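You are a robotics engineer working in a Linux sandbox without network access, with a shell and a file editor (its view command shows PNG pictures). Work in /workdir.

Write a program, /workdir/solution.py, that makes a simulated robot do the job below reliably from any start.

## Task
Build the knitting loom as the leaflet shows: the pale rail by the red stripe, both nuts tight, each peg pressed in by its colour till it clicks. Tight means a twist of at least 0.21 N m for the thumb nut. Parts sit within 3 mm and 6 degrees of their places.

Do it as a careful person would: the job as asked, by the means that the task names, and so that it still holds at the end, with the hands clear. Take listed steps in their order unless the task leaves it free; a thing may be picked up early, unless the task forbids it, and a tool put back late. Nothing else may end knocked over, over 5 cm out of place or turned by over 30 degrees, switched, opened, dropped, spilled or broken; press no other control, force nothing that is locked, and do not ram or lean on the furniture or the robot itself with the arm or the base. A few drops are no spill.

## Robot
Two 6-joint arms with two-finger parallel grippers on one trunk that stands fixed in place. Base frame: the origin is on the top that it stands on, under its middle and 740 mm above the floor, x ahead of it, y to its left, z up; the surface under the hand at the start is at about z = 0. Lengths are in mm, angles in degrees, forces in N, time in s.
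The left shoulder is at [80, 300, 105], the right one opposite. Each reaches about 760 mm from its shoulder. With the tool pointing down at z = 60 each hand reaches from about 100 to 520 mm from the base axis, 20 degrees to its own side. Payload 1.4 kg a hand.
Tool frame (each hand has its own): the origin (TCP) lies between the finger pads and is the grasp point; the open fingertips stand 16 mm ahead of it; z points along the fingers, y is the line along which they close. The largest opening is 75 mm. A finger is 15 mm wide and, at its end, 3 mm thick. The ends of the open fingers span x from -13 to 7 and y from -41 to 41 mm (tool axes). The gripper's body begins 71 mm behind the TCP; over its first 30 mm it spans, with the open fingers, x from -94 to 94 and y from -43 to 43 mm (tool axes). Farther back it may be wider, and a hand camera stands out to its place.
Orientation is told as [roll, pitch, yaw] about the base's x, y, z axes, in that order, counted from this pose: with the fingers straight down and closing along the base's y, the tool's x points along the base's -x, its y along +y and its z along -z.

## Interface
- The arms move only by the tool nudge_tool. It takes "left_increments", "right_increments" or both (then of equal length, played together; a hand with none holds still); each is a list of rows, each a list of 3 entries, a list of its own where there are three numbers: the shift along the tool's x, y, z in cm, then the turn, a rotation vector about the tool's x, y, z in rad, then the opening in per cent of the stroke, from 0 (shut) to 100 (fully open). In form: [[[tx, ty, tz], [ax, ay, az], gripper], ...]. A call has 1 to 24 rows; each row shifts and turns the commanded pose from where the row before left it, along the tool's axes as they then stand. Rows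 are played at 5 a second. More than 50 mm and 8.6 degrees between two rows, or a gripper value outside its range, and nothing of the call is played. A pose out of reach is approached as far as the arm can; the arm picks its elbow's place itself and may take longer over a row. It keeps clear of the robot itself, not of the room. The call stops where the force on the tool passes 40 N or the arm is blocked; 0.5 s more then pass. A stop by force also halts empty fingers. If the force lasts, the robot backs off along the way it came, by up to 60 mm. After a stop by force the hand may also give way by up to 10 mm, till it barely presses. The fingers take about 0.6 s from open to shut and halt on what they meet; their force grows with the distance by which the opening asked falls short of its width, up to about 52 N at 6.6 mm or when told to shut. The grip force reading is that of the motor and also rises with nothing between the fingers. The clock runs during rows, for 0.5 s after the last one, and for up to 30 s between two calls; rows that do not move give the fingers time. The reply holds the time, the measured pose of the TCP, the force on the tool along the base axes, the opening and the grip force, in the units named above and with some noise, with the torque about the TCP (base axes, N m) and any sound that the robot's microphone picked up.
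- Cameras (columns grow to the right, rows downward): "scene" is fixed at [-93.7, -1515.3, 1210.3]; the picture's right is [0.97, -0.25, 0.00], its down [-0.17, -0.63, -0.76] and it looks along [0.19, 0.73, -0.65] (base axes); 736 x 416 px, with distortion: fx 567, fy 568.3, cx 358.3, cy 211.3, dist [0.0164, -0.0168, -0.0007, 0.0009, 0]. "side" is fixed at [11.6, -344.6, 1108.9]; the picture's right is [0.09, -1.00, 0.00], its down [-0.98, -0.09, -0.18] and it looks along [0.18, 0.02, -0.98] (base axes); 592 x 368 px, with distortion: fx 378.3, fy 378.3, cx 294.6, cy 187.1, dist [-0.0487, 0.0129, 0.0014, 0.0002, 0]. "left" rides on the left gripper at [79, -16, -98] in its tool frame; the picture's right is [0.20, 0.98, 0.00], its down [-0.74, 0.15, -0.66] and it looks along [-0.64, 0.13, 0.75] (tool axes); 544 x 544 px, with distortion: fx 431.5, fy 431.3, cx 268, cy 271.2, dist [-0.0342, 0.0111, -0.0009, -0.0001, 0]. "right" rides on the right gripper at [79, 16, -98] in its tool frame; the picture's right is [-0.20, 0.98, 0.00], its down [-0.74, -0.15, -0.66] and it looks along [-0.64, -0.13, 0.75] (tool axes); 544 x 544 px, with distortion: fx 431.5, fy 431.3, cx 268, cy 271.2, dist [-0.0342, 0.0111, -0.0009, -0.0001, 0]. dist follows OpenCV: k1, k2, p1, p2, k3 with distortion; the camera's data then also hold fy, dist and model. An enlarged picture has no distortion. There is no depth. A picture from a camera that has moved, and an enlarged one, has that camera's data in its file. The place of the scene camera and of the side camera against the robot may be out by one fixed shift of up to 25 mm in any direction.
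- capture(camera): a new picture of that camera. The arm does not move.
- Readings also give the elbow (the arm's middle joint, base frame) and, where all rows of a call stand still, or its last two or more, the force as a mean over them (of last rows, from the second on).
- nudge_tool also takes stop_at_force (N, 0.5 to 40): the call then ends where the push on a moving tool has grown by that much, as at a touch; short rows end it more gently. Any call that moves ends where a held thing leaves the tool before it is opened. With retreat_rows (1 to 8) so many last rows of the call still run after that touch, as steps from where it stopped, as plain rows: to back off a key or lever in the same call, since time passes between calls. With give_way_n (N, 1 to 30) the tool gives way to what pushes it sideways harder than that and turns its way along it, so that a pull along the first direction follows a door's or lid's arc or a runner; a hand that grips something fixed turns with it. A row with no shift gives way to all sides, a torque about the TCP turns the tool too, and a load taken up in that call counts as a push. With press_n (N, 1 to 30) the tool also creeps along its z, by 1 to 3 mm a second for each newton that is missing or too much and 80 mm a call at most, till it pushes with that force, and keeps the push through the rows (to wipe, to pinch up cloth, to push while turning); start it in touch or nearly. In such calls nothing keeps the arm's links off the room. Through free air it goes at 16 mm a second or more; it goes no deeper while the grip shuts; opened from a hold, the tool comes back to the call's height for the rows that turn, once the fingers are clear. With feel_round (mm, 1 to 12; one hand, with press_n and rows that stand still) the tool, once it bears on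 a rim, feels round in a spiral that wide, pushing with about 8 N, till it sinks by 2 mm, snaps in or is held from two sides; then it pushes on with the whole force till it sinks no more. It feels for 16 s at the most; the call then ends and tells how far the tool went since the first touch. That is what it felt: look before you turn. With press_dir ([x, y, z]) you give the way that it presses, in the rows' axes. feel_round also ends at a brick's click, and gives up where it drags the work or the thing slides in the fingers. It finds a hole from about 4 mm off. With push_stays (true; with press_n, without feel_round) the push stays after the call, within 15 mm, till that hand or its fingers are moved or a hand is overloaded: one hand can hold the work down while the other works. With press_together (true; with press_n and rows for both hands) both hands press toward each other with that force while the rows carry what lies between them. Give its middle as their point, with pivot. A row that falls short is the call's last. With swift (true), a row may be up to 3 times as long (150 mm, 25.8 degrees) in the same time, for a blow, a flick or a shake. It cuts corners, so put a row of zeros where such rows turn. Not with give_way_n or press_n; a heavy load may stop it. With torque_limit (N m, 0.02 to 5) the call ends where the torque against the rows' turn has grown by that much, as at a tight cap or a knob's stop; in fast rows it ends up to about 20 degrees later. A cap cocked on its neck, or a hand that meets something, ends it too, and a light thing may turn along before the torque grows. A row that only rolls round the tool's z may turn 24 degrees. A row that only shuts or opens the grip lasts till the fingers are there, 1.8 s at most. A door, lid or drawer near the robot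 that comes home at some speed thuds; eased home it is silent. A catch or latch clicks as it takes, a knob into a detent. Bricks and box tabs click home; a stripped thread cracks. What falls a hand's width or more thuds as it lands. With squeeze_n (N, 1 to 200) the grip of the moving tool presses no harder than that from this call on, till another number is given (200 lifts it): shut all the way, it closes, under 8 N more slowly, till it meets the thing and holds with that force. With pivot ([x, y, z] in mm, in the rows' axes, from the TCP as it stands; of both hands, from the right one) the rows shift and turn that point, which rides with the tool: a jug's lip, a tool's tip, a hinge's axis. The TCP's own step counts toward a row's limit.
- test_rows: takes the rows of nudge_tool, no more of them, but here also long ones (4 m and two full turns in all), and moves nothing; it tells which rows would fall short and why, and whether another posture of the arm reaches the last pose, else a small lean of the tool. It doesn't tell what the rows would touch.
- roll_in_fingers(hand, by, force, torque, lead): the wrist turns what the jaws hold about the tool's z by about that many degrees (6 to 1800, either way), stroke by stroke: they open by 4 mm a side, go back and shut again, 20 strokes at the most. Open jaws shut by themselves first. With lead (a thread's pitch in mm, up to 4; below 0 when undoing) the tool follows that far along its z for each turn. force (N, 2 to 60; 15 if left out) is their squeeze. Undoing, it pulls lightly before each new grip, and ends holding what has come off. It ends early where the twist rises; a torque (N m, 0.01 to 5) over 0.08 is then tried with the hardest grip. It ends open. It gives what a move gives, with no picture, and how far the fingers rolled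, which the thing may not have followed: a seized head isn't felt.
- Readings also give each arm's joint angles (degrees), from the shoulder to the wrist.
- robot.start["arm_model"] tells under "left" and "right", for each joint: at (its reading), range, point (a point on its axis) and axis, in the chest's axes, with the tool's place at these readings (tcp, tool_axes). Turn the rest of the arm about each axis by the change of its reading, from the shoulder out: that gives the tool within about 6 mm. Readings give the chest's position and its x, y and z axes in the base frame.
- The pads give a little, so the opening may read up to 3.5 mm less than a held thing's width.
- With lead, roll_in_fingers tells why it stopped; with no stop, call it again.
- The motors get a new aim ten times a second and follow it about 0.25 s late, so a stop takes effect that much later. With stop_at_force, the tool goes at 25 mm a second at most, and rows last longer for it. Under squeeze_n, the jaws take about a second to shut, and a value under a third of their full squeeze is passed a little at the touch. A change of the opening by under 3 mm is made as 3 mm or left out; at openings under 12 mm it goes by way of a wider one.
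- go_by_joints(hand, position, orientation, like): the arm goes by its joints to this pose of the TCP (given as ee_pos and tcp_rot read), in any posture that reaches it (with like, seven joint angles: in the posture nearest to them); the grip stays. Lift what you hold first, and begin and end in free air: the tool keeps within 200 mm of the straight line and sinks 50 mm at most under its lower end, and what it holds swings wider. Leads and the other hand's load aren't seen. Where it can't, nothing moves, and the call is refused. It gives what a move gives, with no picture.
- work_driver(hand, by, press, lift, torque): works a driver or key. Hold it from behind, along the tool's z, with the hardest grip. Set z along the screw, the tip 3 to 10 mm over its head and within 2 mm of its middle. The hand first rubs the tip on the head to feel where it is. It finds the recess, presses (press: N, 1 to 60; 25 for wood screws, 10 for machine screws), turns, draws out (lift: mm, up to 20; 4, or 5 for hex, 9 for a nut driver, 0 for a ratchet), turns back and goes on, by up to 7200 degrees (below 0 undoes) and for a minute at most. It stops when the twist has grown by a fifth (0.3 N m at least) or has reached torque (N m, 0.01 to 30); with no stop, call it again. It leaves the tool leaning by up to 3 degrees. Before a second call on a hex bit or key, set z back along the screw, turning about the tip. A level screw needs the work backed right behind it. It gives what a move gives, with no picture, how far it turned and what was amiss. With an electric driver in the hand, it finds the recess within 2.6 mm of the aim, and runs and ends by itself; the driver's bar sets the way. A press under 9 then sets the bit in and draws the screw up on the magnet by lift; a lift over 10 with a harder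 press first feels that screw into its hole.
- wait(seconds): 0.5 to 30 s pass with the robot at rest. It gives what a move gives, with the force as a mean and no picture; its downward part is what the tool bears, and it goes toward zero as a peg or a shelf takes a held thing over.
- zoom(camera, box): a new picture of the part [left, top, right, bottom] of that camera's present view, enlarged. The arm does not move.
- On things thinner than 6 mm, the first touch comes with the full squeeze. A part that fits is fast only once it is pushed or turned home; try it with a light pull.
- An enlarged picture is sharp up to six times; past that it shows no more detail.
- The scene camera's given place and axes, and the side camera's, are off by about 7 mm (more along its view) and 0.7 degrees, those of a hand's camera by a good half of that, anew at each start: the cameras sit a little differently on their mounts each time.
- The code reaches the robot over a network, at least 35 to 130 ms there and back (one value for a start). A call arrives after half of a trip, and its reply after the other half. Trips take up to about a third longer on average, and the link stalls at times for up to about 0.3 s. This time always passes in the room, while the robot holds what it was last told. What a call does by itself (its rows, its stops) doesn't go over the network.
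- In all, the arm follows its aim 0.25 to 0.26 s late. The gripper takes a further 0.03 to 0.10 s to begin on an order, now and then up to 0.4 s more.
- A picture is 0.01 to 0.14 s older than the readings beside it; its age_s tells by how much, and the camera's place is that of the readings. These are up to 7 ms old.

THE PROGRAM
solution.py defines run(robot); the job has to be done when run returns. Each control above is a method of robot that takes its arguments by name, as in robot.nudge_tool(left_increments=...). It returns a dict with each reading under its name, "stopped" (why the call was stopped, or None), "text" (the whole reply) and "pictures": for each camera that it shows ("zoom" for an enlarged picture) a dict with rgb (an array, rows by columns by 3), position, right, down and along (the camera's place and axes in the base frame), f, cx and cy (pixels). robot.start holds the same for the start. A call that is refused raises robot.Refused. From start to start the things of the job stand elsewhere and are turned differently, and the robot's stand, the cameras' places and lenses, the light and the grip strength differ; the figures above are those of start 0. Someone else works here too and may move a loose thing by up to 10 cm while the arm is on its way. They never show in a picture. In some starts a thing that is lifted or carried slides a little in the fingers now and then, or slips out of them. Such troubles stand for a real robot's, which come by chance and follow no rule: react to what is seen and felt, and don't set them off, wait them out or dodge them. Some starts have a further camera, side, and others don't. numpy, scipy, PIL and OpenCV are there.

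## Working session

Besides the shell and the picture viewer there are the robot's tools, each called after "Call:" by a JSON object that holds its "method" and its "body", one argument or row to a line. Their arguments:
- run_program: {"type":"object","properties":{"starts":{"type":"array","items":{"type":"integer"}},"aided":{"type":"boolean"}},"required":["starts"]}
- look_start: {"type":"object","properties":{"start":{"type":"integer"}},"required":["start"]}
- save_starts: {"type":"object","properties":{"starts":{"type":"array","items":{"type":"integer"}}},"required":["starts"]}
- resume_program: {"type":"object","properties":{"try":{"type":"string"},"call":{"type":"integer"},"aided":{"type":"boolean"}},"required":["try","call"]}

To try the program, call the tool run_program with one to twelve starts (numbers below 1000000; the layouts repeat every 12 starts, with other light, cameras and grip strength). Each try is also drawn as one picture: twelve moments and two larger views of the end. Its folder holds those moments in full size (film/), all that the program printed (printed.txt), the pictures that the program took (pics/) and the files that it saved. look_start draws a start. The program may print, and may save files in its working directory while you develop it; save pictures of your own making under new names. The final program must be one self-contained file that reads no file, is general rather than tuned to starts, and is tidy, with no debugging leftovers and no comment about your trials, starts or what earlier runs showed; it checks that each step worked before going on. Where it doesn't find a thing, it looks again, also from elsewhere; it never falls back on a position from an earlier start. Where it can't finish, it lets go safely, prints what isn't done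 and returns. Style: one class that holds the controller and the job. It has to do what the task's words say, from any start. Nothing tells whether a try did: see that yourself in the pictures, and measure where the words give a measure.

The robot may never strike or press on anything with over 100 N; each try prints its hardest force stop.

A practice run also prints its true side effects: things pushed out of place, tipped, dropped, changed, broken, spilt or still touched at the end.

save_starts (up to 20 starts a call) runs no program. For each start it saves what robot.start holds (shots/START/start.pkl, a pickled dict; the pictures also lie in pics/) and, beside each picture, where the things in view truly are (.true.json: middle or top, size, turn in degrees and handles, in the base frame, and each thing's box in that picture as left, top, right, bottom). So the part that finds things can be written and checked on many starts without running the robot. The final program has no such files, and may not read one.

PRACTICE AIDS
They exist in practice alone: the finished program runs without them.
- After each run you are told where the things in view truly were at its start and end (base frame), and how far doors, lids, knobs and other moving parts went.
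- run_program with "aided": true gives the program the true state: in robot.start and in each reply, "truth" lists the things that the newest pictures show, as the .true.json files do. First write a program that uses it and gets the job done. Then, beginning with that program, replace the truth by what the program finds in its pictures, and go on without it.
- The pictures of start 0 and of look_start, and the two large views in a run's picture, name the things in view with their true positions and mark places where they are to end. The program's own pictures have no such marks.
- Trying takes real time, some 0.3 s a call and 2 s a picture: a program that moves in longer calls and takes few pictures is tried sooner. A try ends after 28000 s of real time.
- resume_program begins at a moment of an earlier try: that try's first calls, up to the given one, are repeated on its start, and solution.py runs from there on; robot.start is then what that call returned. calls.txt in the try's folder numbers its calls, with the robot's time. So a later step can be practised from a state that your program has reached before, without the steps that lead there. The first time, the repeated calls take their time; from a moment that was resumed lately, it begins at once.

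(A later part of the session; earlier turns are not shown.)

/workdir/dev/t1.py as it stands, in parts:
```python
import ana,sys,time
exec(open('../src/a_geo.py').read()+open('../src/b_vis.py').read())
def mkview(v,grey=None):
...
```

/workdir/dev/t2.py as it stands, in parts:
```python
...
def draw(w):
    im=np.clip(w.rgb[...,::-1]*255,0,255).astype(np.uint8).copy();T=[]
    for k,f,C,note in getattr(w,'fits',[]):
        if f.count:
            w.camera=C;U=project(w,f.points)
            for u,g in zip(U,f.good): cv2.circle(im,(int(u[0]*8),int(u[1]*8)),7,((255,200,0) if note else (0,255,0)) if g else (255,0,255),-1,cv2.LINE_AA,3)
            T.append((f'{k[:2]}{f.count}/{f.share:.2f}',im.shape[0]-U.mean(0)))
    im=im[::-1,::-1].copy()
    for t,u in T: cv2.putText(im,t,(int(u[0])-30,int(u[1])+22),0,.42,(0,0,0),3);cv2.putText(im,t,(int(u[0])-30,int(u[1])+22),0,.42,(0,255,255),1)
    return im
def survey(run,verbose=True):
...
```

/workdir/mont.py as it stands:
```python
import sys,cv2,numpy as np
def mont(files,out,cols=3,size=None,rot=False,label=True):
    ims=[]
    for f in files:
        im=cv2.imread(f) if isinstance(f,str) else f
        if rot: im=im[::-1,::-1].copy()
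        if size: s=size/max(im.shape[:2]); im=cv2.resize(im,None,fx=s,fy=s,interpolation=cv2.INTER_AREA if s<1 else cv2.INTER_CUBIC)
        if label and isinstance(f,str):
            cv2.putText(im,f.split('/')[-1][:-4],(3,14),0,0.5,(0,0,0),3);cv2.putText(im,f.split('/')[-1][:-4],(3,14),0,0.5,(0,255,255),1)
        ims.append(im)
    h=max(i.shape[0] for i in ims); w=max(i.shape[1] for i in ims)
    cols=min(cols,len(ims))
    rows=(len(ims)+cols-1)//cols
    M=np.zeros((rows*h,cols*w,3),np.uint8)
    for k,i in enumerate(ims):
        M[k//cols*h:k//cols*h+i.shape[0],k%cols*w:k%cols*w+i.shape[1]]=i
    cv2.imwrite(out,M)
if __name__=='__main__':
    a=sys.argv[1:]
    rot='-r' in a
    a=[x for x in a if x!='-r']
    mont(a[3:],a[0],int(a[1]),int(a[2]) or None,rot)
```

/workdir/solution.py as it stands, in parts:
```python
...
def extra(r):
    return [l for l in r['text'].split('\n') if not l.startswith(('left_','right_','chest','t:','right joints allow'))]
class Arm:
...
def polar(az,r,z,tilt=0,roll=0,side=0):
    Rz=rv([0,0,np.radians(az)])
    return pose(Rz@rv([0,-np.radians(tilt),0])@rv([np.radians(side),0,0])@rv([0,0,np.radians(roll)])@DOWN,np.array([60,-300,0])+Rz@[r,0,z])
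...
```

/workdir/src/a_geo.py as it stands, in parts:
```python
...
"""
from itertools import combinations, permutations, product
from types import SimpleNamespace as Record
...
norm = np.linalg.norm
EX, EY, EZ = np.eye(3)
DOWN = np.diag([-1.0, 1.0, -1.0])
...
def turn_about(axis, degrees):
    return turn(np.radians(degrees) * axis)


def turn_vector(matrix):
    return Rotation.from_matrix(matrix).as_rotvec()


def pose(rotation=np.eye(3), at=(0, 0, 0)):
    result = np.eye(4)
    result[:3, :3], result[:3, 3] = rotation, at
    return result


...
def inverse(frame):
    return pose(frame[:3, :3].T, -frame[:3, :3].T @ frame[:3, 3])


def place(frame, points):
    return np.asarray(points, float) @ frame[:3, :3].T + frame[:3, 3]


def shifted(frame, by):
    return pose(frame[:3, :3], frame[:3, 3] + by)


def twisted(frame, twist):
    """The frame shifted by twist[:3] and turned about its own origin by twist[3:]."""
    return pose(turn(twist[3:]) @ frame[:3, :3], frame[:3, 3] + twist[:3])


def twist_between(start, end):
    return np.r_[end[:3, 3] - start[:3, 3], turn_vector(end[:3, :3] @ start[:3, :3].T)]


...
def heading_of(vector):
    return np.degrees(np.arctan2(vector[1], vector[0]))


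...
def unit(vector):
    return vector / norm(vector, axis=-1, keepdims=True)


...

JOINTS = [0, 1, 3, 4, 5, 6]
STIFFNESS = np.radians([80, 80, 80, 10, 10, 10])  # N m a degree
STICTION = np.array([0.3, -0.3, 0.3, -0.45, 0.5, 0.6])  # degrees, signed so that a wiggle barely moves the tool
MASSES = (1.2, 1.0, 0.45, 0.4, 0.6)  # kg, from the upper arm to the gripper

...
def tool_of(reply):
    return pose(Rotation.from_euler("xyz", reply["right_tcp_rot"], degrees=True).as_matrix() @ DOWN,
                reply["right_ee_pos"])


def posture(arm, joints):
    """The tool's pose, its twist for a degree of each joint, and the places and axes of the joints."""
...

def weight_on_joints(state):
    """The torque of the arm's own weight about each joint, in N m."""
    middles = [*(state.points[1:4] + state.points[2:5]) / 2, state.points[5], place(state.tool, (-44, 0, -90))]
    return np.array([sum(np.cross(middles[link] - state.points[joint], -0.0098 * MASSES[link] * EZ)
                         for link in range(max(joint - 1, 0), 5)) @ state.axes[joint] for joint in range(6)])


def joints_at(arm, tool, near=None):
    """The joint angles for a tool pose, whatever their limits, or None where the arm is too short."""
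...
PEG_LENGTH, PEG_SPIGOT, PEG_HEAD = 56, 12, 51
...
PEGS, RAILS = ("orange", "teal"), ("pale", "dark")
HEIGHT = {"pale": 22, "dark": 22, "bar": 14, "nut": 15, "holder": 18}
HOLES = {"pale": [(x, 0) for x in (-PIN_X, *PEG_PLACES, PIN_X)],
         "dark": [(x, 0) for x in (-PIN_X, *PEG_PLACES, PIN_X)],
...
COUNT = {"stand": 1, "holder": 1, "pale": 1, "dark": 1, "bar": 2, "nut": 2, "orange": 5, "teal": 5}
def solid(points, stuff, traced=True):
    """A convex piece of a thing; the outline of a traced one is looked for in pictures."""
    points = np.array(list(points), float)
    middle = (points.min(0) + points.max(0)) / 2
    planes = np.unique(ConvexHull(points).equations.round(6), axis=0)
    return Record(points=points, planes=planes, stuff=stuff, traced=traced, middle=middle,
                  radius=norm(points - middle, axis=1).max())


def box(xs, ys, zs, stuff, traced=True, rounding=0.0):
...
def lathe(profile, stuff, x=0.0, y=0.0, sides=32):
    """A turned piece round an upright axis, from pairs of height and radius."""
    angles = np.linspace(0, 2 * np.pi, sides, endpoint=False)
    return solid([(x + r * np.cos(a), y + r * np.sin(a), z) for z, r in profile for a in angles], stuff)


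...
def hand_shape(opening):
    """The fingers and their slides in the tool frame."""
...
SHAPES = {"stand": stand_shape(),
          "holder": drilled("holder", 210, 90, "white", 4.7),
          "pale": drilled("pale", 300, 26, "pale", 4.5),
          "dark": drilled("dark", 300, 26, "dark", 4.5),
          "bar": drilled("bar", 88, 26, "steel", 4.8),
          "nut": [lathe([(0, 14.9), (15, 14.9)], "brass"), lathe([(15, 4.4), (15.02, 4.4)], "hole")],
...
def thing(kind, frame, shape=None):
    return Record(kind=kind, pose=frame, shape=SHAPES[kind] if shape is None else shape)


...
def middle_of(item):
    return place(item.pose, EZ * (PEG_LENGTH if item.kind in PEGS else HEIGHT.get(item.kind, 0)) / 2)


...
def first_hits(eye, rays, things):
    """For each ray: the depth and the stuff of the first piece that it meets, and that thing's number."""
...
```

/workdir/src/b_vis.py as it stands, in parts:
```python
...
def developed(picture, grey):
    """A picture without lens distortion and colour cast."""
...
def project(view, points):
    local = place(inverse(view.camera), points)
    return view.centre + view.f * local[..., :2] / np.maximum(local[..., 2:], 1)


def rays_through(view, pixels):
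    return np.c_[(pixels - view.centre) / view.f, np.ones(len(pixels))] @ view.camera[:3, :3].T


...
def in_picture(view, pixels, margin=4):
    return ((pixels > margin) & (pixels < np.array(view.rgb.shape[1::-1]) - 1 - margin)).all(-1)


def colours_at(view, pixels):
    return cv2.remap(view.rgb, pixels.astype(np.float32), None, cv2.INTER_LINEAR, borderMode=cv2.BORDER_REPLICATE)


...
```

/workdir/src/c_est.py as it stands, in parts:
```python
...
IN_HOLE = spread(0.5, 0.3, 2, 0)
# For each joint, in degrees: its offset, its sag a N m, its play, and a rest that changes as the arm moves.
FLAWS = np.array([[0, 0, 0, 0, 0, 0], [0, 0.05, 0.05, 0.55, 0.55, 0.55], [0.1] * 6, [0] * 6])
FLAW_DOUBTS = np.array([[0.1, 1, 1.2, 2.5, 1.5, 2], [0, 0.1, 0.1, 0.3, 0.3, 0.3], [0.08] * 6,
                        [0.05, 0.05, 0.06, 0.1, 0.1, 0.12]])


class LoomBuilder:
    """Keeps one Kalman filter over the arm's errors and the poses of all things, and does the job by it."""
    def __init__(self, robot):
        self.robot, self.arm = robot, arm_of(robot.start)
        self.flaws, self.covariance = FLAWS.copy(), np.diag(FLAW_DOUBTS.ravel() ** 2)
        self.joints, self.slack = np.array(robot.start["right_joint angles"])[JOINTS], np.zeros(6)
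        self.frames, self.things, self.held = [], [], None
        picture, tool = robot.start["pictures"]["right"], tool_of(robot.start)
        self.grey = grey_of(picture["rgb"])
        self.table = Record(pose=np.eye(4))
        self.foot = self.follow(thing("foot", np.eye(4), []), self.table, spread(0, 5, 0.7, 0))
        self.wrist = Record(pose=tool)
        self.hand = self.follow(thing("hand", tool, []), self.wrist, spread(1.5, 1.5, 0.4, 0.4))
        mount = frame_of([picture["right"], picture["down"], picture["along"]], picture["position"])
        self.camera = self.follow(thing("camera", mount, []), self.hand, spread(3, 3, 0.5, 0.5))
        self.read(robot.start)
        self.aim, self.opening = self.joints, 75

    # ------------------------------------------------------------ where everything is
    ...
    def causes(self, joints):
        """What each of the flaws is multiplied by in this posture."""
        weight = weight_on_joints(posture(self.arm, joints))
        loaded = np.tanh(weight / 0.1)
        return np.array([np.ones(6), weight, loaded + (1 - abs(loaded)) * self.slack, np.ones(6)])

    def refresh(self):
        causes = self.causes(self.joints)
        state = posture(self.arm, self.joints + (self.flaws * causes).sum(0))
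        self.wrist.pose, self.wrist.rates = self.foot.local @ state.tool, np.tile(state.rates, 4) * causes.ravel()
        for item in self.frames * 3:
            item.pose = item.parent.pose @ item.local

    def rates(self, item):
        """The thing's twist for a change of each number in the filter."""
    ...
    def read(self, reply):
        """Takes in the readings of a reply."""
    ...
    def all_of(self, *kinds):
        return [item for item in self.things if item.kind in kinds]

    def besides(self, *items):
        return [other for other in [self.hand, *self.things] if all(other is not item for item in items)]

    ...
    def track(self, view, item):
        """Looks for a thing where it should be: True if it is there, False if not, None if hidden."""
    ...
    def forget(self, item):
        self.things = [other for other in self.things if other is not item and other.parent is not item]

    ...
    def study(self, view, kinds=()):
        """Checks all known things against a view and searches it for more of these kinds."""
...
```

View /workdir/v/a.png

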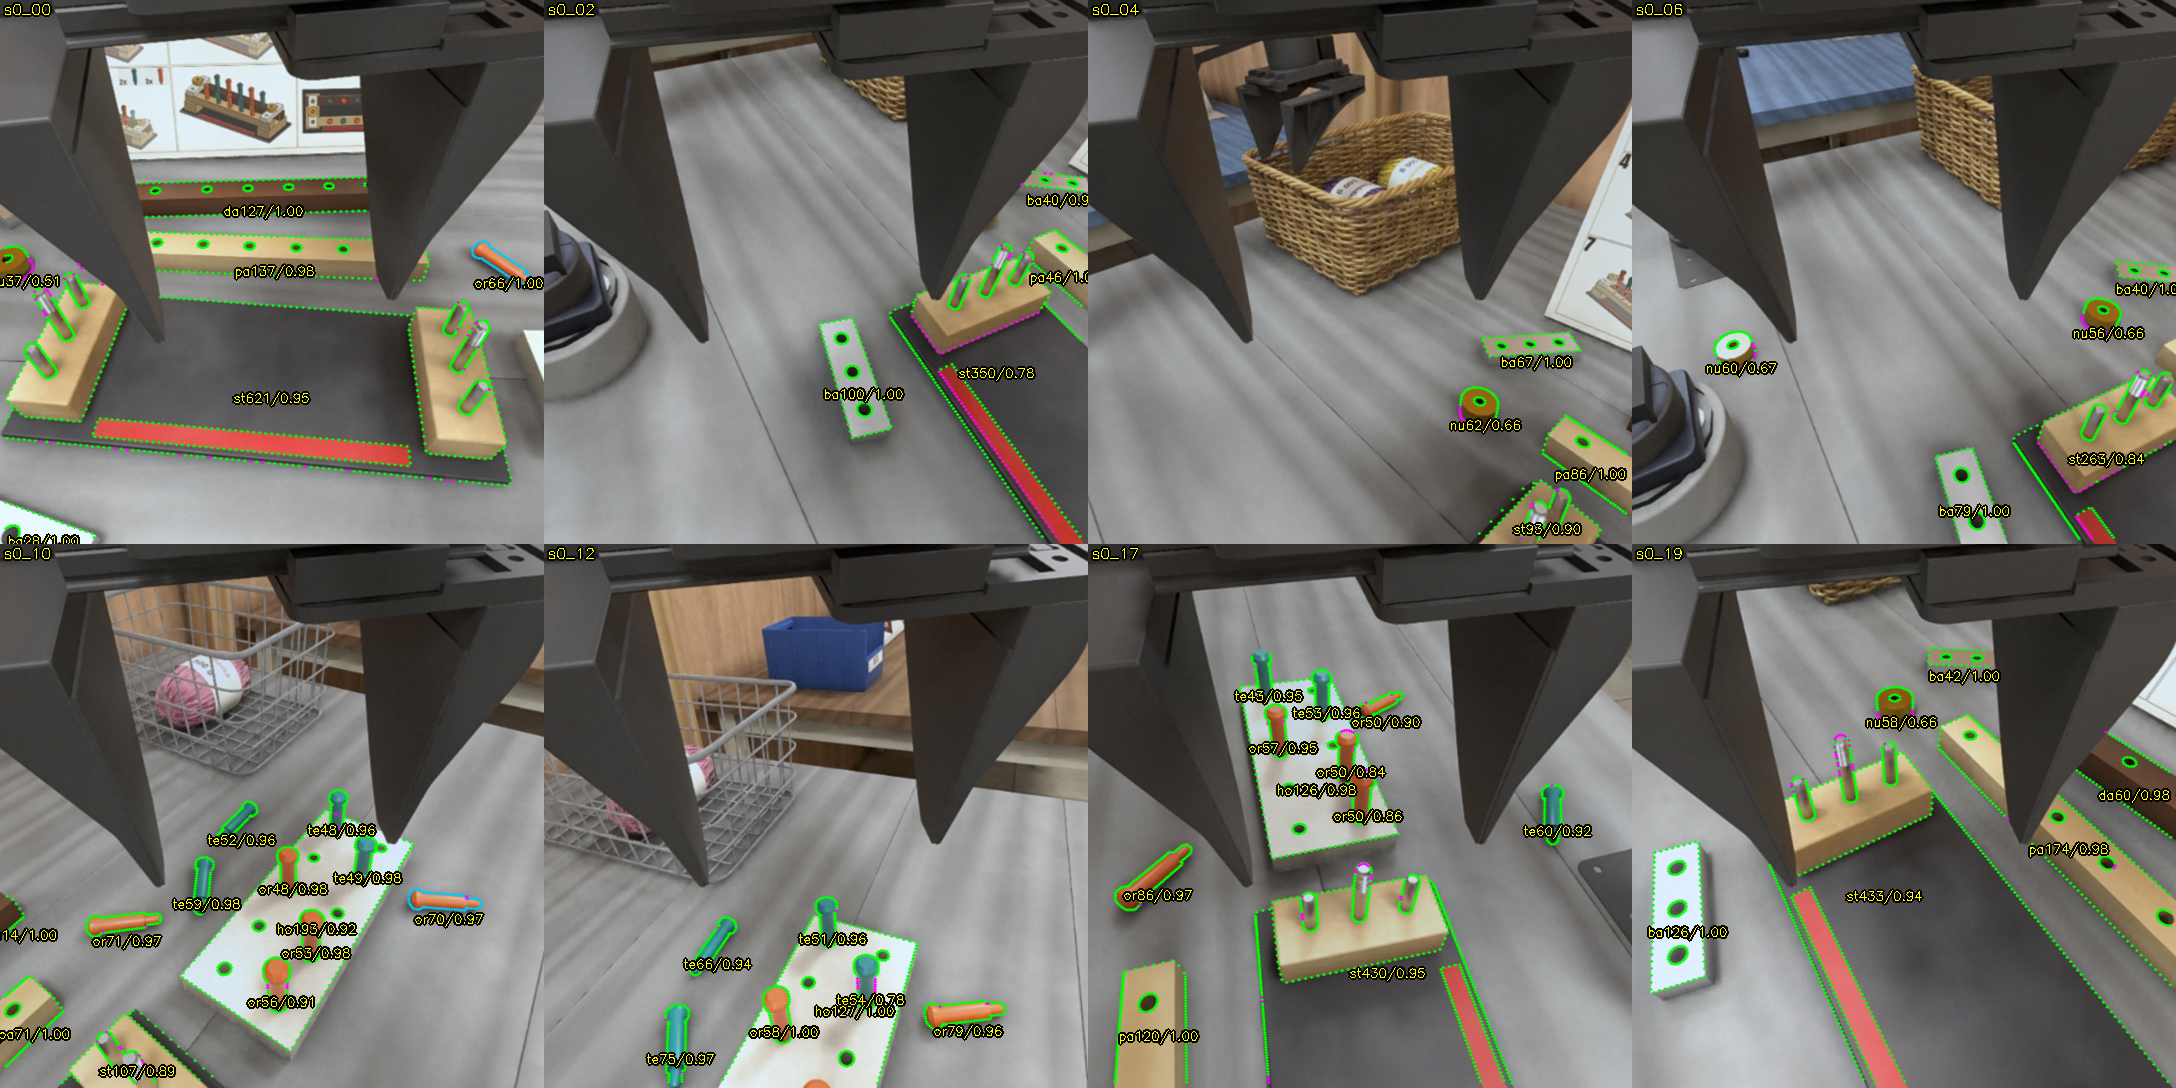

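```bash
cd /workdir/dev && cat > t3.py <<'E'
from t2 import *
for s in sys.argv[1:]:
    L,W,t=survey(f'009_start{s}')
    xs=np.arange(700,-60,-1.5);ys=np.arange(340,-860,-1.5);X,Y=np.meshgrid(xs,ys,indexing='ij');P=np.stack([X,Y,0*X],-1)
    best=np.zeros(X.shape);out=np.zeros(X.shape+(3,),np.float32)
    w=W[0];L.read(w.reply);w.camera=L.camera.pose;g=np.mgrid[:544:4,:544:4][::-1].reshape(2,-1).T
    m=first_hits(w.camera[:3,3],rays_through(w,g),[L.hand])[2].reshape(136,136)>=0
    m=cv2.resize(cv2.dilate(m.astype(np.uint8),np.ones((9,9))),(544,544)).astype(np.float32)
    for w in W:
        L.slack=w.slack;L.read(w.reply);w.camera=L.camera.pose;u=project(w,P);ok=in_picture(w,u)&(cv2.remap(m,u.astype(np.float32),None,1)<.1)
        sc=ok*(-unit(P-w.camera[:3,3])[...,2]);c=colours_at(w,u);k=sc>best;out[k]=c[k];best=np.maximum(best,sc)
    im=np.clip(out[...,::-1]*255,0,255).astype(np.uint8).copy()
    for x in range(0,701,100):
        for y in range(-800,301,100): cv2.drawMarker(im,(int((340-y)/1.5),int((700-x)/1.5)),(255,0,0),0,7)
    cv2.imwrite(f'../v/top{s}.png',im);pickle.dump(([(i.kind,i.pose,i.seat) for i in L.things],[w.camera for w in W]),open(f'world{s}.pk','wb'))
E
(python3 t3.py 0 1 26 3 4 5 & python3 t3.py 6 7 8 9 10 11; wait); cd ..; python3 mont.py v/a.png 3 660 v/top{0,1,26,3,4,5,6,7,8,9,10,11}.png
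```

```text
(no output)
```

View /workdir/v/a.png

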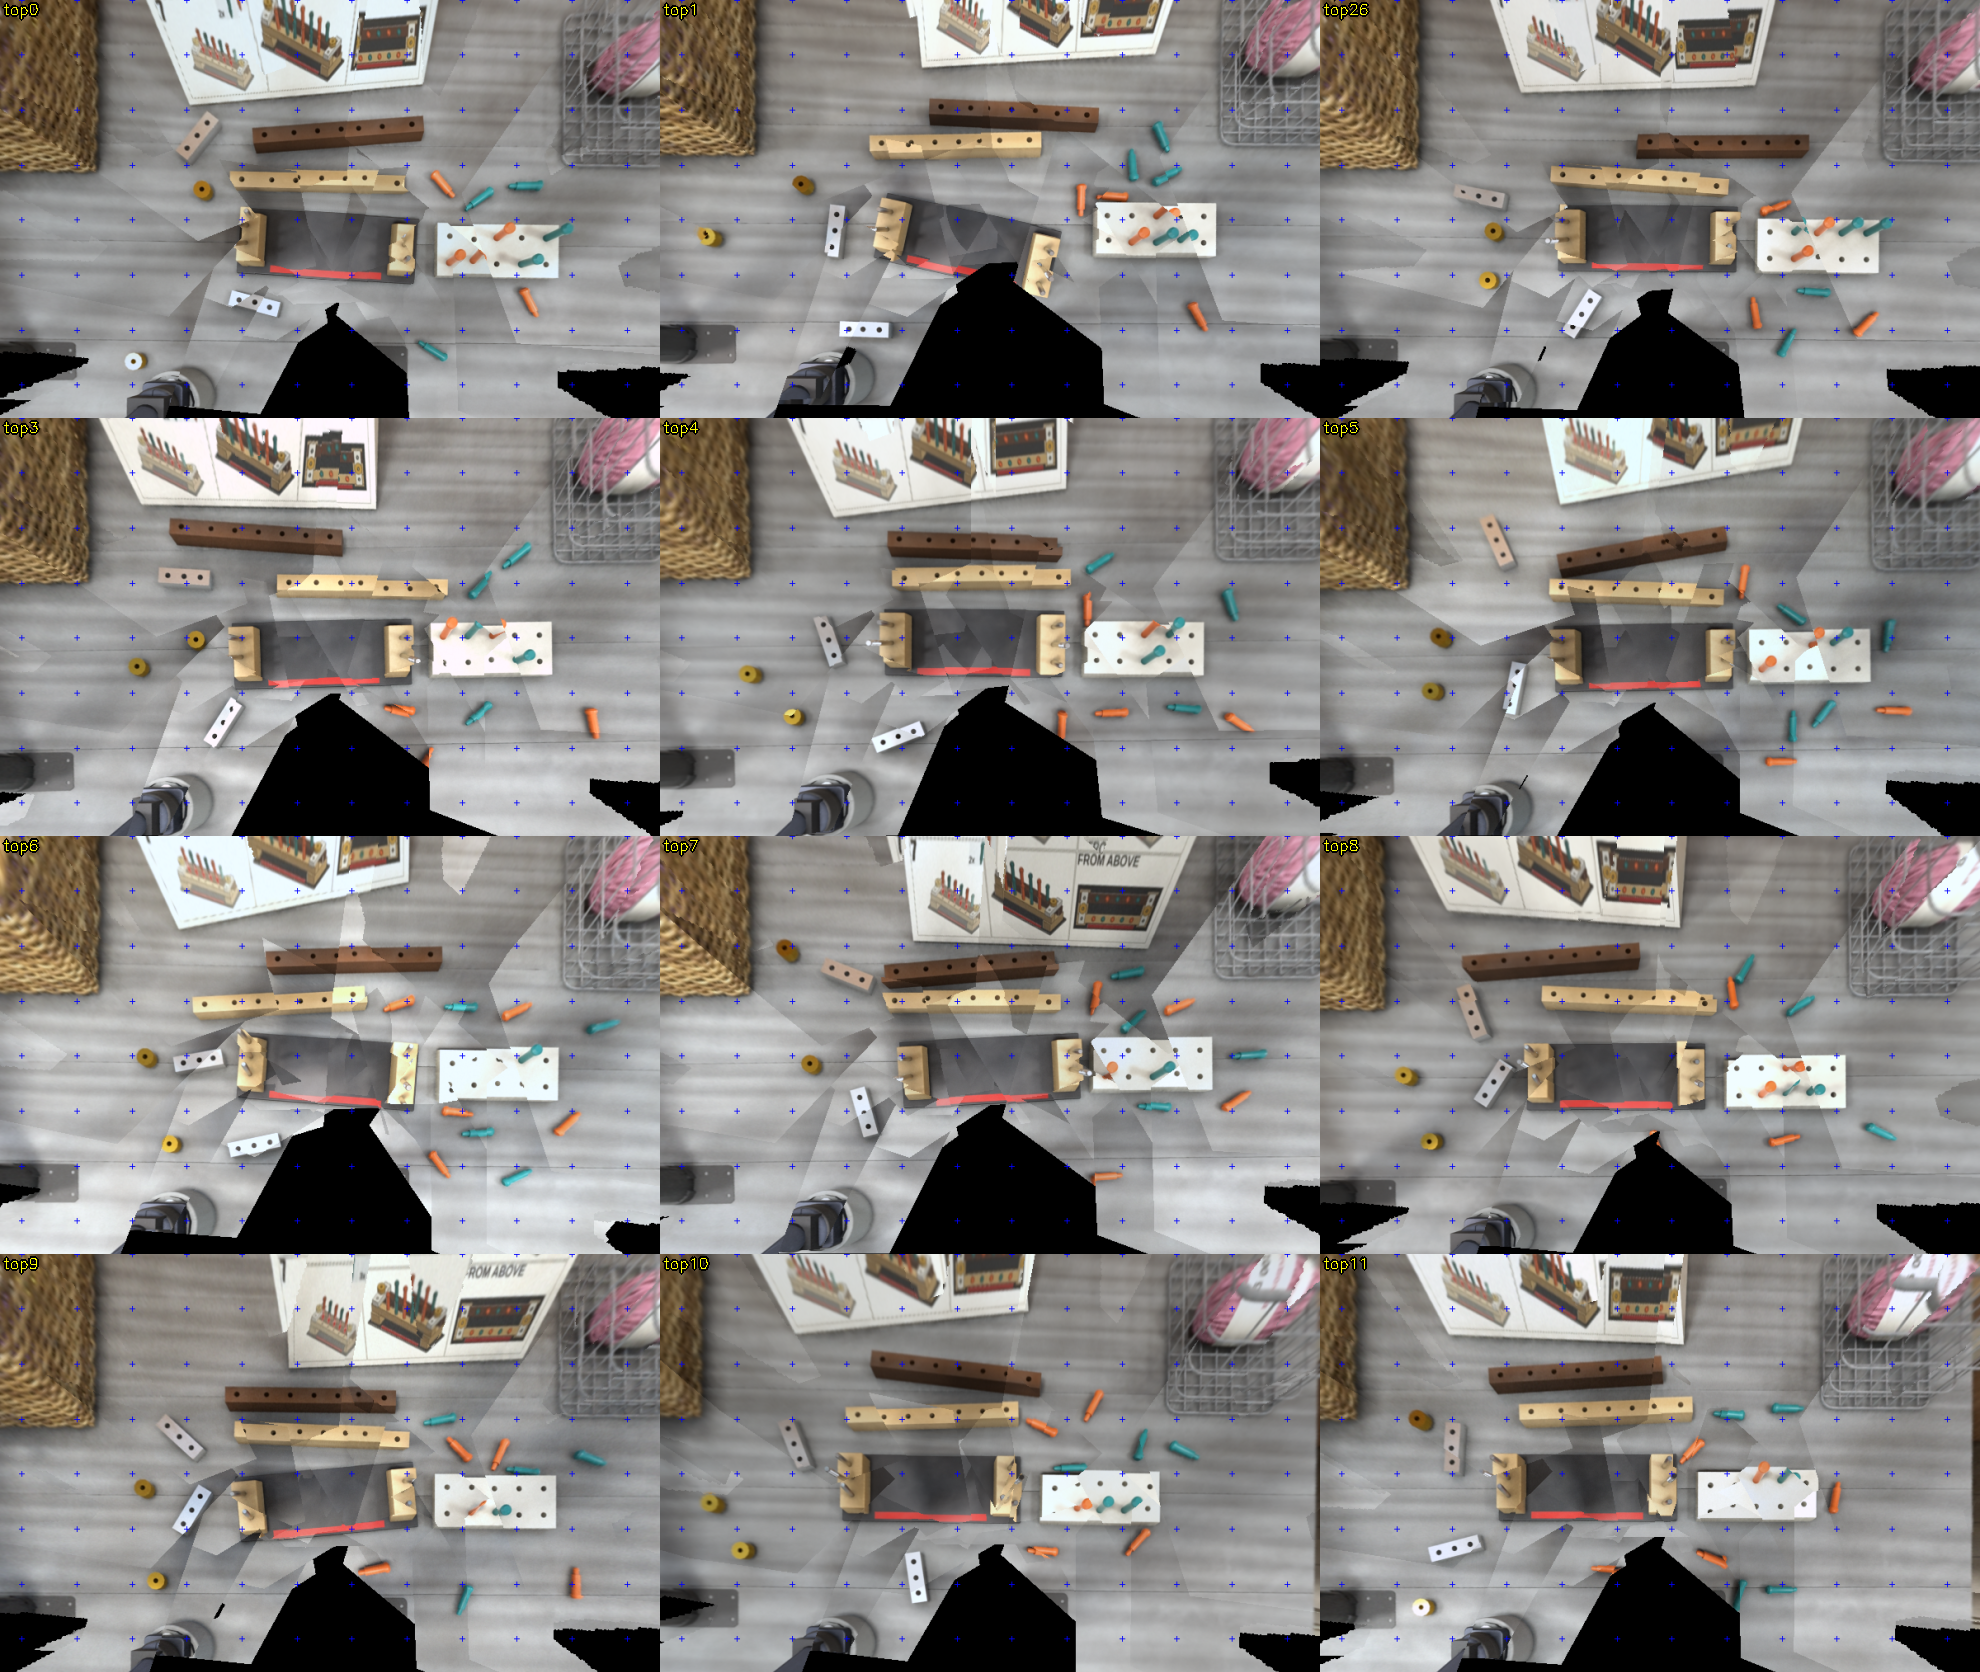

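```bash
cd /workdir && python3 - <<'E'
c=open('src/c_est.py').read()
c=c.replace('''# For each joint, in degrees: its offset, its sag a N m, its play, and a rest that changes as the arm moves.
FLAWS = np.array([[0, 0, 0, 0, 0, 0], [0, 0.05, 0.05, 0.55, 0.55, 0.55], [0.1] * 6, [0] * 6])
FLAW_DOUBTS = np.array([[0.1, 1, 1.2, 2.5, 1.5, 2], [0, 0.1, 0.1, 0.3, 0.3, 0.3], [0.08] * 6,
                        [0.05, 0.05, 0.06, 0.1, 0.1, 0.12]])
''','''# For each joint, in degrees: its offset, its sag for one N m, and a rest that changes as the arm moves.
FLAWS = np.array([[0] * 6, [0, 0.03, 0.05, 0.4, 0.9, 0.5], [0] * 6])
FLAW_DOUBTS = np.array([[0.1, 1, 1.2, 3, 2, 2.5], [0, 0.05, 0.08, 0.25, 0.3, 0.3], [0.1, 0.05, 0.06, 0.1, 0.1, 0.12]])
''')
c=c.replace('''self.joints, self.slack = np.array(robot.start["right_joint angles"])[JOINTS], np.zeros(6)''','''self.joints = np.array(robot.start["right_joint angles"])[JOINTS]''')
c=c.replace('''        weight = weight_on_joints(posture(self.arm, joints))
        loaded = np.tanh(weight / 0.1)
        return np.array([np.ones(6), weight, loaded + (1 - abs(loaded)) * self.slack, np.ones(6)])
''','''        return np.array([np.ones(6), weight_on_joints(posture(self.arm, joints)), np.ones(6)])
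''').replace("np.tile(state.rates, 4)","np.tile(state.rates, 3)")
c=c.replace('''        self.aim, self.opening = self.joints, 75
''','''        self.aim, self.sent, self.opening, self.heard = self.joints, tool, STROKE, ""
        self.fixtures = fixtures_of(robot.start)
''')
open('src/c_est.py','w').write(c)
a=open('src/a_geo.py').read()
a=a.replace('''JOINTS = [0, 1, 3, 4, 5, 6]
''','''JOINTS, STROKE = [0, 1, 3, 4, 5, 6], 75
''')
a=a.replace('''HOLES = {''','''WEIGHT = {"pale": 1.0, "dark": 1.0, "bar": 1.0}  # N
HOLES = {''',1)
a+='''

def fixtures_of(start):
    """The robot's own parts that stand on the table: its mast, both feet and the resting left hand."""
    feet = [start["arm_model"][side]["point"][0][:2] for side in ("left", "right")]
    x, y, z = start["left_ee_pos"]
    pieces = [lathe([(0, 48), (30, 48)], "robot"), lathe([(0, 36), (400, 36)], "robot"),
              lathe([(z - 20, 45), (z + 60, 115), (z + 280, 115)], "robot", x, y)]
    for x, y in feet:
        pieces += [lathe([(0, 55), (145, 55)], "robot", x, y), box((x - 37, x + 37), (y - 100, y + 100), (0, 8), "robot")]
    return thing("robot", np.eye(4), pieces)


def skin_of(shape, spacing):
    """Points along all edges of a shape's pieces, at about this spacing."""
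    points = []
    for piece in shape:
        for a, b in {tuple(sorted(pair)) for face in ConvexHull(piece.points).simplices for pair in combinations(face, 2)}:
            points.append(np.linspace(piece.points[a], piece.points[b], 2 + int(norm(piece.points[a] - piece.points[b]) / spacing)))
    points = np.vstack(points)
    return points[np.unique(np.rint(points / (0.6 * spacing)), axis=0, return_index=True)[1]]


@cache
def hand_skin(opening):
    """Points on the fingers, the gripper's body and its camera, in the tool frame."""
    fingers = hand_shape(opening)
    body = [box((70, 105), (-8, 42), (-135, -88), "robot"), box((0, 70), (-20, 30), (-135, -100), "robot"),
            lathe([(-200, 35), (-88, 35)], "robot", -44, sides=12)]
    return np.vstack([skin_of(fingers[0:4:2], 3), skin_of([fingers[1], *fingers[3:], *body], 10)])


@cache
def thing_skin(kind):
    return skin_of(SHAPES[kind], 6)


def clearance(points, things, enough=30.0):
    """The least gap between these points and the things, counted up to enough."""
    for item in things:
        local = place(inverse(item.pose), points)
        for piece in item.shape:
            if piece.stuff != "hole":
                near = local[(abs(local - piece.middle) < piece.half + max(enough, 0)).all(1)]
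                if len(near):
                    enough = min(enough, (near @ piece.planes[:, :3].T + piece.planes[:, 3]).max(1).min())
    return enough
'''
a=a.replace("middle=middle,\n                  radius=","middle=middle,\n                  half=np.ptp(points, axis=0) / 2, radius=")
a=a.replace("from itertools","from functools import cache\nfrom itertools")
open('src/a_geo.py','w').write(a)
E
cat > src/d_mov.py <<'E'
    def picture(self):
        self.shot = self.robot.capture(camera="right")["pictures"]["right"]
        return developed(self.shot, self.grey)

    def look(self, kinds=()):
        view = self.picture()
        self.study(view, kinds)
        self.record(view)  # DEV
        return view

    # ------------------------------------------------------------ moving

    def hand_at(self, joints):
        """Where the hand truly is when the joints read like this."""
        true = joints + (self.flaws * self.causes(joints)).sum(0)
        return self.foot.pose @ posture(self.arm, true).tool @ self.hand.local

    def joints_for(self, hand, near=None, margin=2.5):
        """The joint readings that truly put the hand at this pose, or None if it is out of reach."""
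        joints = true = joints_at(self.arm, inverse(self.foot.pose) @ hand @ inverse(self.hand.local), near)
        if true is None:
            return None
        for _ in range(2):
            joints = true - (self.flaws * self.causes(joints)).sum(0)
        low, high = self.arm.limits
        return joints if (joints > low + margin).all() and (joints < high - margin).all() else None

    def command_for(self, joints, push=0.0):
        """The pose to ask for so that the soft arm rests at these joints with its load and this push."""
        force = push + EZ * (WEIGHT.get(self.held.kind, 0) if self.held else 0)
        joints = joints + np.degrees(force @ posture(self.arm, joints).rates[:3]) / 1000 / STIFFNESS
        return posture(self.arm, np.clip(joints, *self.arm.limits)).tool

    def play(self, path, pushes=None, **options):
        """Sends the arm through these joint angles, five a second, each with its push in N."""
        steps = list(zip(path, np.zeros(len(path)) if pushes is None else pushes))
        for first in range(0, len(steps), 24):
            rows = []
            for joints, push in steps[first:first + 24]:
                command = self.command_for(joints, push)
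                step, self.aim, self.sent = inverse(self.sent) @ command, joints, command
                rows.append([(step[:3, 3] / 10).tolist(), turn_vector(step[:3, :3]).tolist(), 100 * self.opening / STROKE])
            self.read(self.robot.nudge_tool(right_increments=rows, **options))
            self.heard += self.reply["text"]
            if self.reply["stopped"]:
                self.aim, self.sent = self.joints, tool_of(self.reply)
                raise RuntimeError(self.reply["stopped"])

    def between(self, start, end, pace=1.0):
        """Even steps from one posture to another, short enough for a row each."""
        tools = [posture(self.arm, joints).tool for joints in np.linspace(start, end, 5)]
        twists = np.array([twist_between(*pair) for pair in zip(tools, tools[1:])])
        rows = 4 * max(norm(twists[:, :3], axis=1).max() / 40, norm(twists[:, 3:], axis=1).max() / 0.135) / pace
        return list(np.linspace(start, end, 1 + int(np.ceil(rows)))[1:])

    def raised(self, joints, height):
        """The posture with the hand lifted to this height by shoulder and elbow alone."""
        goal, joints = posture(self.arm, joints).tool[:3, 3], joints.copy()
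        goal[2] = max(goal[2], height)
        for _ in range(4):
            state = posture(self.arm, joints)
            joints[1:3] += np.linalg.lstsq(state.rates[:3, 1:3], goal - state.tool[:3, 3], rcond=0.1)[0]
        return joints

    def room(self, hand, opening, spared=None, carried=None):
        """The gap that the hand at this pose, and the points that it carries, keep from all else."""
        points = hand_skin(round(opening)) if carried is None else np.vstack([hand_skin(round(opening)), carried])
        points = place(hand, points)
        return clearance(points, [self.fixtures, *self.besides(self.hand, self.held, spared)], min(30, 3 * points[:, 2].min()))

    def travel(self, hand):
        """Takes the hand to a pose in free air by the lowest way that has room."""
        goal = self.joints_for(hand)
        if goal is None:
            raise RuntimeError("a pose is out of reach")
        carried = place(self.held.local, thing_skin(self.held.kind)) if self.held else None
        opening = max(self.opening, self.width)

        def room(joints):
            return self.room(self.hand_at(joints), opening, carried=carried)

        needed = min(20, room(self.aim) - 2, room(goal) - 2)
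        for height in range(40, 221, 30):
            start, end = self.raised(self.aim, height), self.raised(goal, height)
            if all(room(joints) > needed for joints in self.between(start, end, 0.5)):
                break
        path = [self.aim, *self.between(self.aim, start, 0.7), *self.between(start, end), *self.between(end, goal, 0.7)]
        self.play([*path[1:-1], (path[-2:][0] + 3 * goal) / 4, goal, goal])

    def line(self, hand, speed=60):
        """Moves the hand straight to a pose, at this many mm a second."""
        start, path = self.hand_at(self.aim), [self.aim]
        twist = twist_between(start, hand)
        rows = 1 + int(max(5 * norm(twist[:3]) / speed, norm(twist[3:]) / 0.12))
        for row in range(rows):
            path.append(self.joints_for(twisted(start, twist * (row + 1) / rows), path[-1], 0))
            if path[-1] is None:
                raise RuntimeError("a straight move leaves the arm's reach")
        drag = abs(STICTION) * np.clip((path[-1] - path[0]) / 0.5, -1, 1) * 0.7
        self.play([joints + drag for joints in path[1:]] + path[-1:])

    def settle(self, hand, point=(0, 0, 0), tolerance=0.7):
        """Shakes the friction out of the joints until this point of the tool is where the pose puts it."""
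        for trust in (1, 0.6, 0.5, 0.4, 0.4, 0.4):
            goal = self.joints_for(hand, self.aim, 0)
            if goal is None:
                raise RuntimeError("a pose is out of reach")
            self.play([goal + STICTION * swing for swing in WIGGLE])
            self.sent = self.command_for(goal + trust * (self.joints - goal))
            if norm((place(self.hand.pose, point) - place(hand, point)) * (1, 1, 0.6)) < tolerance:
                break

    def set_fingers(self, opening, squeeze=200):
        self.opening = opening
        self.play([self.aim] * 2, squeeze_n=squeeze)
E
python3 - <<'E'
a=open('/workdir/src/a_geo.py').read()
a=a.replace('''MASSES =''','''WIGGLE = (2.5, -2.2, 1.9, -1.6, 1.35, -1.1, 0.8, -0.5, 0)
MASSES =''',1)
a=a.replace('''def weight_on_joints''','''def polar(arm, bearing, reach, height, lean=0, roll=0, side=0):
    """A tool pose by its bearing and reach from the arm's foot, leaning outward and sideways."""
    swing = turn_about(EZ, bearing)
    return pose(swing @ turn_about(EY, -lean) @ turn_about(EX, side) @ turn_about(EZ, roll) @ DOWN,
                (*arm.points[0, :2], 0) + swing @ (reach, 0, height))


def weight_on_joints''',1)
open('/workdir/src/a_geo.py','w').write(a)
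E
cat > dev/harness.py <<'E'


import pickle as _pk, os as _os, time as _tm, traceback as _tb
np.set_printoptions(precision=2, suppress=True, linewidth=200)
_LOG = open('notes.txt', 'w'); _ST = Record(n=0, t=0.0, v=0, log=[], last=None)
def note(*a):
    print(f'[{_ST.n} t{_ST.t:.0f}]', *[round(float(x), 2) if isinstance(x, (float, np.floating)) else x for x in a], file=_LOG, flush=True)
def _extra(r):
    return [l for l in r['text'].split('\n') if not l.startswith(('left_', 'right_', 'chest', 't:', 'right joints allow'))]
class _Robot:
    def __init__(s, r): s._r = r; s.start = r.start; s.Refused = r.Refused
    def __getattr__(s, n):
        def f(**k):
            try: r = getattr(s._r, n)(**k)
            finally: _ST.n += 1
            _ST.t = r.get('t', _ST.t); _ST.last = r
            if n not in ('capture', 'zoom') and _extra(r): note('!!', n, _extra(r))
            _ST.log.append((n, k, {**r, 'pictures': {c: {a: b for a, b in p.items() if a != 'rgb'} for c, p in r.get('pictures', {}).items()}}))
            return r
        return f
def _draw(w):
    im = np.clip(w.rgb[..., ::-1] * 255, 0, 255).astype(np.uint8).copy(); T = []
    for k, f, C, nt in getattr(w, 'fits', []):
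        if f.count:
            U = project(Record(camera=C, f=w.f, centre=w.centre), f.points)
            for u, g in zip(U, f.good): cv2.circle(im, (int(u[0] * 8), int(u[1] * 8)), 6, ((255, 200, 0) if nt else (0, 255, 0)) if g else (255, 0, 255), -1, cv2.LINE_AA, 3)
            T.append((f'{k[:2]}{f.count}/{f.share:.2f}', np.array(im.shape[1::-1]) - U.mean(0)))
    im = im[::-1, ::-1].copy()
    for t, u in T:
        for c, th in (((0, 0, 0), 3), ((0, 255, 255), 1)): cv2.putText(im, t, (int(u[0]) - 30, int(u[1]) + 22), 0, .42, c, th)
    return im
def _record(self, view):
    _os.makedirs('ov', exist_ok=True); _ST.v += 1
    cv2.imwrite(f'ov_{_ST.n:04d}_{_ST.v:03d}.jpg', _draw(view)); view.fits = []
def _trace(self, view, item, sighting, nt=''):
    view.__dict__.setdefault('fits', []).append((item.kind, sighting, view.camera.copy(), nt))
def _snap(self):
    _pk.dump({k: v for k, v in self.__dict__.items() if k not in ('robot', 'shot', 'reply')}, open(f'state_{_ST.n:04d}.pk', 'wb'))
LoomBuilder.record, LoomBuilder.trace, LoomBuilder.snap = _record, _trace, _snap
def truth(*words):
    return [(t['name'][:8], t['centre'], t['yaw'], t['tilt']) for t in (_ST.last.get('truth') or []) if any(w in t['name'] for w in words)]
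def run(robot):
    t0 = _tm.process_time()
    try: main(_Robot(robot))
    except Exception: note(_tb.format_exc()); print(_tb.format_exc()[-700:])
    finally: note('cpu', _tm.process_time() - t0); _pk.dump(_ST.log, open('log.pkl', 'wb'))
E
sed -i '/def trace(self, view/,$d' src/c_est.py
cat > dev/x1.py <<'E'
def survey(L):
    L.line(shifted(L.hand.pose,(-60,0,10)))
    P=[(az,170,170,4) for az in (15,45,75)]+[(az,290,235,22) for az in (85,60,35)]+[(az,220,215,14) for az in (15,-15,-45,-75)]+[(az,290,235,22) for az in (-55,-25)]+[(az,170,170,4) for az in (-75,-45,-15)]
    P+=[(-15,230,160,2,-80,0),(0,220,140,2,-45,0),(25,220,140,2,45,0),(35,250,160,2,80,0),(25,200,150,25,0,0),(25,220,150,2,0,25),(35,220,150,2,0,-25)]
    W=[]
    for p in P:
        L.travel(polar(L.arm,*p));w=L.picture();w.reply=L.reply;W.append(w)
    L.read(W[0].reply);L.track(W[0],L.hand)
    for kinds in (['stand'],['holder','pale','dark','bar','nut'],PEGS):
        for w in W:
            w.fits=[];L.read(w.reply);L.study(w,kinds)
    note({k:len(L.all_of(k)) for k in COUNT});L.snap()
def zoom(L,X,half):
    v=Record(camera=L.camera.pose,f=431.,centre=np.array([L.shot['cx'],L.shot['cy']]));u=project(v,X);h=half*431/norm(X-v.camera[:3,3]);u=np.clip(u,h,544-h)
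    L.robot.zoom(camera='right',box=[int(u[0]-h),int(u[1]-h),int(u[0]-h)+int(2*h),int(u[1]-h)+int(2*h)]);L.snap()
def top(at,heading,lean=0): return pose(turn_about(EZ,heading)@turn_about(EY,-lean)@DOWN,at)
def main(robot):
    L=LoomBuilder(robot);survey(L)
    C=[]
    for p in L.all_of(*PEGS):
        if p.parent is L.table:
            for flip in (0,180):
                H=top([*place(p.pose,EZ*PEG_HEAD)[:2],18],heading_of(p.pose[:3,2])+flip);q=L.joints_for(H)
                if q is not None and L.room(H,30,p)>5 and norm(H[:2,3]-(60,-300))>200: C.append((abs(q[5]),p,flip))
    C.sort(key=lambda c:c[0]);done=[]
    for _,p,flip in C:
        if any(p is d for d in done) or len(done)>=3: continue
        sq=[1,2,4][len(done)];done.append(p)
        G=lambda z:top([*place(p.pose,EZ*PEG_HEAD)[:2],z],heading_of(p.pose[:3,2])+flip)
        L.opening=75;L.travel(G(70));L.look();zoom(L,middle_of(p),36);L.opening=30;L.line(G(36));L.settle(G(36));L.look();L.line(G(18),30)
        note('err',twist_between(G(18),L.hand.pose)[:3]);H=G(18)
        L.set_fingers(0,sq);L.play([L.aim]*5);note('grip',sq,flip,L.width,L.reply['right_gripper_force']);L.forget(p)
        for z in (20,40,65):
            L.line(shifted(H,EZ*z),20);L.picture();note(z,L.width,L.reply['right_gripper_force'],[t for t in truth('peg') if norm(np.array(t[1][:2])-H[:2,3])<50])
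        L.settle(shifted(H,EZ*65));L.picture();note([t for t in truth('peg') if norm(np.array(t[1][:2])-H[:2,3])<50])
        L.line(shifted(H,EZ*45),20);L.set_fingers(40);L.line(shifted(H,EZ*80))
E
cat > mk.sh <<'E'
#!/bin/bash
cd /workdir
python3 - "$@" <<'P'
import sys,glob
parts=[open(f).read().rstrip('\n') for f in sorted(glob.glob('src/*.py'))]
s=parts[0]
for p in parts[1:]: s+=('\n\n' if p.startswith(' ') else '\n\n\n')+p
s+='\n'
if len(sys.argv)>1: s+=open('dev/harness.py').read()+''.join(open(f'dev/{n}.py').read() for n in sys.argv[1:])
else: s=''.join(l for l in s.splitlines(True) if not l.rstrip().endswith('# DEV'))
compile(s,'solution.py','exec');open('solution.py','w').write(s)
P
E
chmod +x mk.sh; ./mk.sh x1
```

```text
(no output)
```

Call:
{"method": "run_program", "body": {
  "starts": [6,9],
  "aided": true
}}

```text
start 6: the program ran to its end; ended at 205 s after 124 calls; force stops 0; side effects: none; picture: runs/011_start6/film.png
truly, at the start (base frame, mm): knitting loom stand middle [268.0, -250.0, 41.0], turned -94.0 degrees; pale rail middle [384.0, -166.0, 11.0], turned -86.0 degrees; dark rail middle [461.0, -297.0, 11.0], turned -88.0 degrees; clamp bar middle [279.0, -21.0, 7.0], turned -169.0 degrees; clamp bar middle [131.0, -123.0, 7.0], turned 13.0 degrees; orange loom peg middle [102.0, -454.0, 7.0], turned -142.0 degrees; teal loom peg middle [386.0, -486.0, 7.0], turned 88.0 degrees; orange loom peg middle [196.0, -484.0, 7.0], turned -167.0 degrees; teal loom peg middle [288.0, -592.0, 34.0], turned 90.0 degrees; orange loom peg middle [181.0, -683.0, 7.0], turned -121.0 degrees; teal loom peg middle [160.0, -520.0, 7.0], turned 95.0 degrees; orange loom peg middle [387.0, -375.0, 7.0], turned 108.0 degrees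; teal loom peg middle [355.0, -743.0, 7.0], turned -73.0 degrees; orange loom peg middle [380.0, -589.0, 7.0], turned -63.0 degrees; teal loom peg middle [83.0, -592.0, 7.0], turned -65.0 degrees; thumb nut middle [130.0, 27.0, 8.0], turned 127.0 degrees
truly, at the end (base frame, mm): knitting loom stand middle [268.0, -250.0, 41.0], turned -94.0 degrees; pale rail middle [384.0, -166.0, 11.0], turned -86.0 degrees; dark rail middle [461.0, -297.0, 11.0], turned -88.0 degrees; clamp bar middle [279.0, -21.0, 7.0], turned -169.0 degrees; clamp bar middle [131.0, -123.0, 7.0], turned 13.0 degrees; orange loom peg middle [102.0, -454.0, 7.0], turned -142.0 degrees; teal loom peg middle [386.0, -486.0, 7.0], turned 88.0 degrees; orange loom peg middle [196.0, -484.0, 7.0], turned -167.0 degrees; teal loom peg middle [288.0, -592.0, 34.0], turned 90.0 degrees; orange loom peg middle [181.0, -683.0, 7.0], turned -121.0 degrees; teal loom peg middle [159.0, -519.0, 7.0], turned 98.0 degrees; orange loom peg middle [387.0, -375.0, 7.0], turned 108.0 degrees; teal loom peg middle [355.0, -743.0, 7.0], turned -73.0 degrees; orange loom peg middle [381.0, -593.0, 7.0], turned -137.0 degrees; teal loom peg middle [86.0, -596.0, 7.0], turned -63.0 degrees; thumb nut middle [130.0, 27.0, 8.0], turned 127.0 degrees

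start 9: the program ran to its end; ended at 178 s after 115 calls; force stops 0; side effects: none; picture: runs/011_start9/film.png
truly, at the start (base frame, mm): knitting loom stand middle [267.0, -253.0, 41.0], turned -85.0 degrees; pale rail middle [381.0, -242.0, 11.0], turned -92.0 degrees; dark rail middle [444.0, -226.0, 11.0], turned -90.0 degrees; clamp bar middle [378.0, 6.0, 7.0], turned -42.0 degrees; clamp bar middle [248.0, -14.0, 7.0], turned -121.0 degrees; orange loom peg middle [150.0, -338.0, 7.0], turned 103.0 degrees; teal loom peg middle [414.0, -454.0, 7.0], turned 100.0 degrees; orange loom peg middle [243.0, -508.0, 34.0], turned 90.0 degrees; teal loom peg middle [322.0, -604.0, 7.0], turned 154.0 degrees; orange loom peg middle [123.0, -699.0, 7.0], turned -76.0 degrees; teal loom peg middle [243.0, -550.0, 34.0], turned 90.0 degrees; orange loom peg middle [363.0, -489.0, 7.0], turned 116.0 degrees; teal loom peg middle [344.0, -725.0, 7.0], turned -108.0 degrees; orange loom peg middle [350.0, -563.0, 7.0], turned 156.0 degrees; teal loom peg middle [90.0, -500.0, 7.0], turned 160.0 degrees; thumb nut middle [121.0, 47.0, 8.0], turned 126.0 degrees
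truly, at the end (base frame, mm): knitting loom stand middle [267.0, -253.0, 41.0], turned -85.0 degrees; pale rail middle [381.0, -242.0, 11.0], turned -92.0 degrees; dark rail middle [444.0, -226.0, 11.0], turned -90.0 degrees; clamp bar middle [378.0, 6.0, 7.0], turned -42.0 degrees; clamp bar middle [248.0, -14.0, 7.0], turned -121.0 degrees; orange loom peg middle [150.0, -338.0, 7.0], turned 103.0 degrees; teal loom peg middle [412.0, -447.0, 7.0], turned 22.0 degrees; orange loom peg middle [243.0, -508.0, 34.0], turned 90.0 degrees; teal loom peg middle [322.0, -604.0, 7.0], turned 154.0 degrees; orange loom peg middle [123.0, -699.0, 7.0], turned -76.0 degrees; teal loom peg middle [243.0, -550.0, 34.0], turned 90.0 degrees; orange loom peg middle [363.0, -489.0, 7.0], turned 116.0 degrees; teal loom peg middle [344.0, -725.0, 7.0], turned -108.0 degrees; orange loom peg middle [403.0, -589.0, 7.0], turned 57.0 degrees; teal loom peg middle [89.0, -498.0, 7.0], turned 84.0 degrees; thumb nut middle [121.0, 47.0, 8.0], turned 126.0 degrees
```

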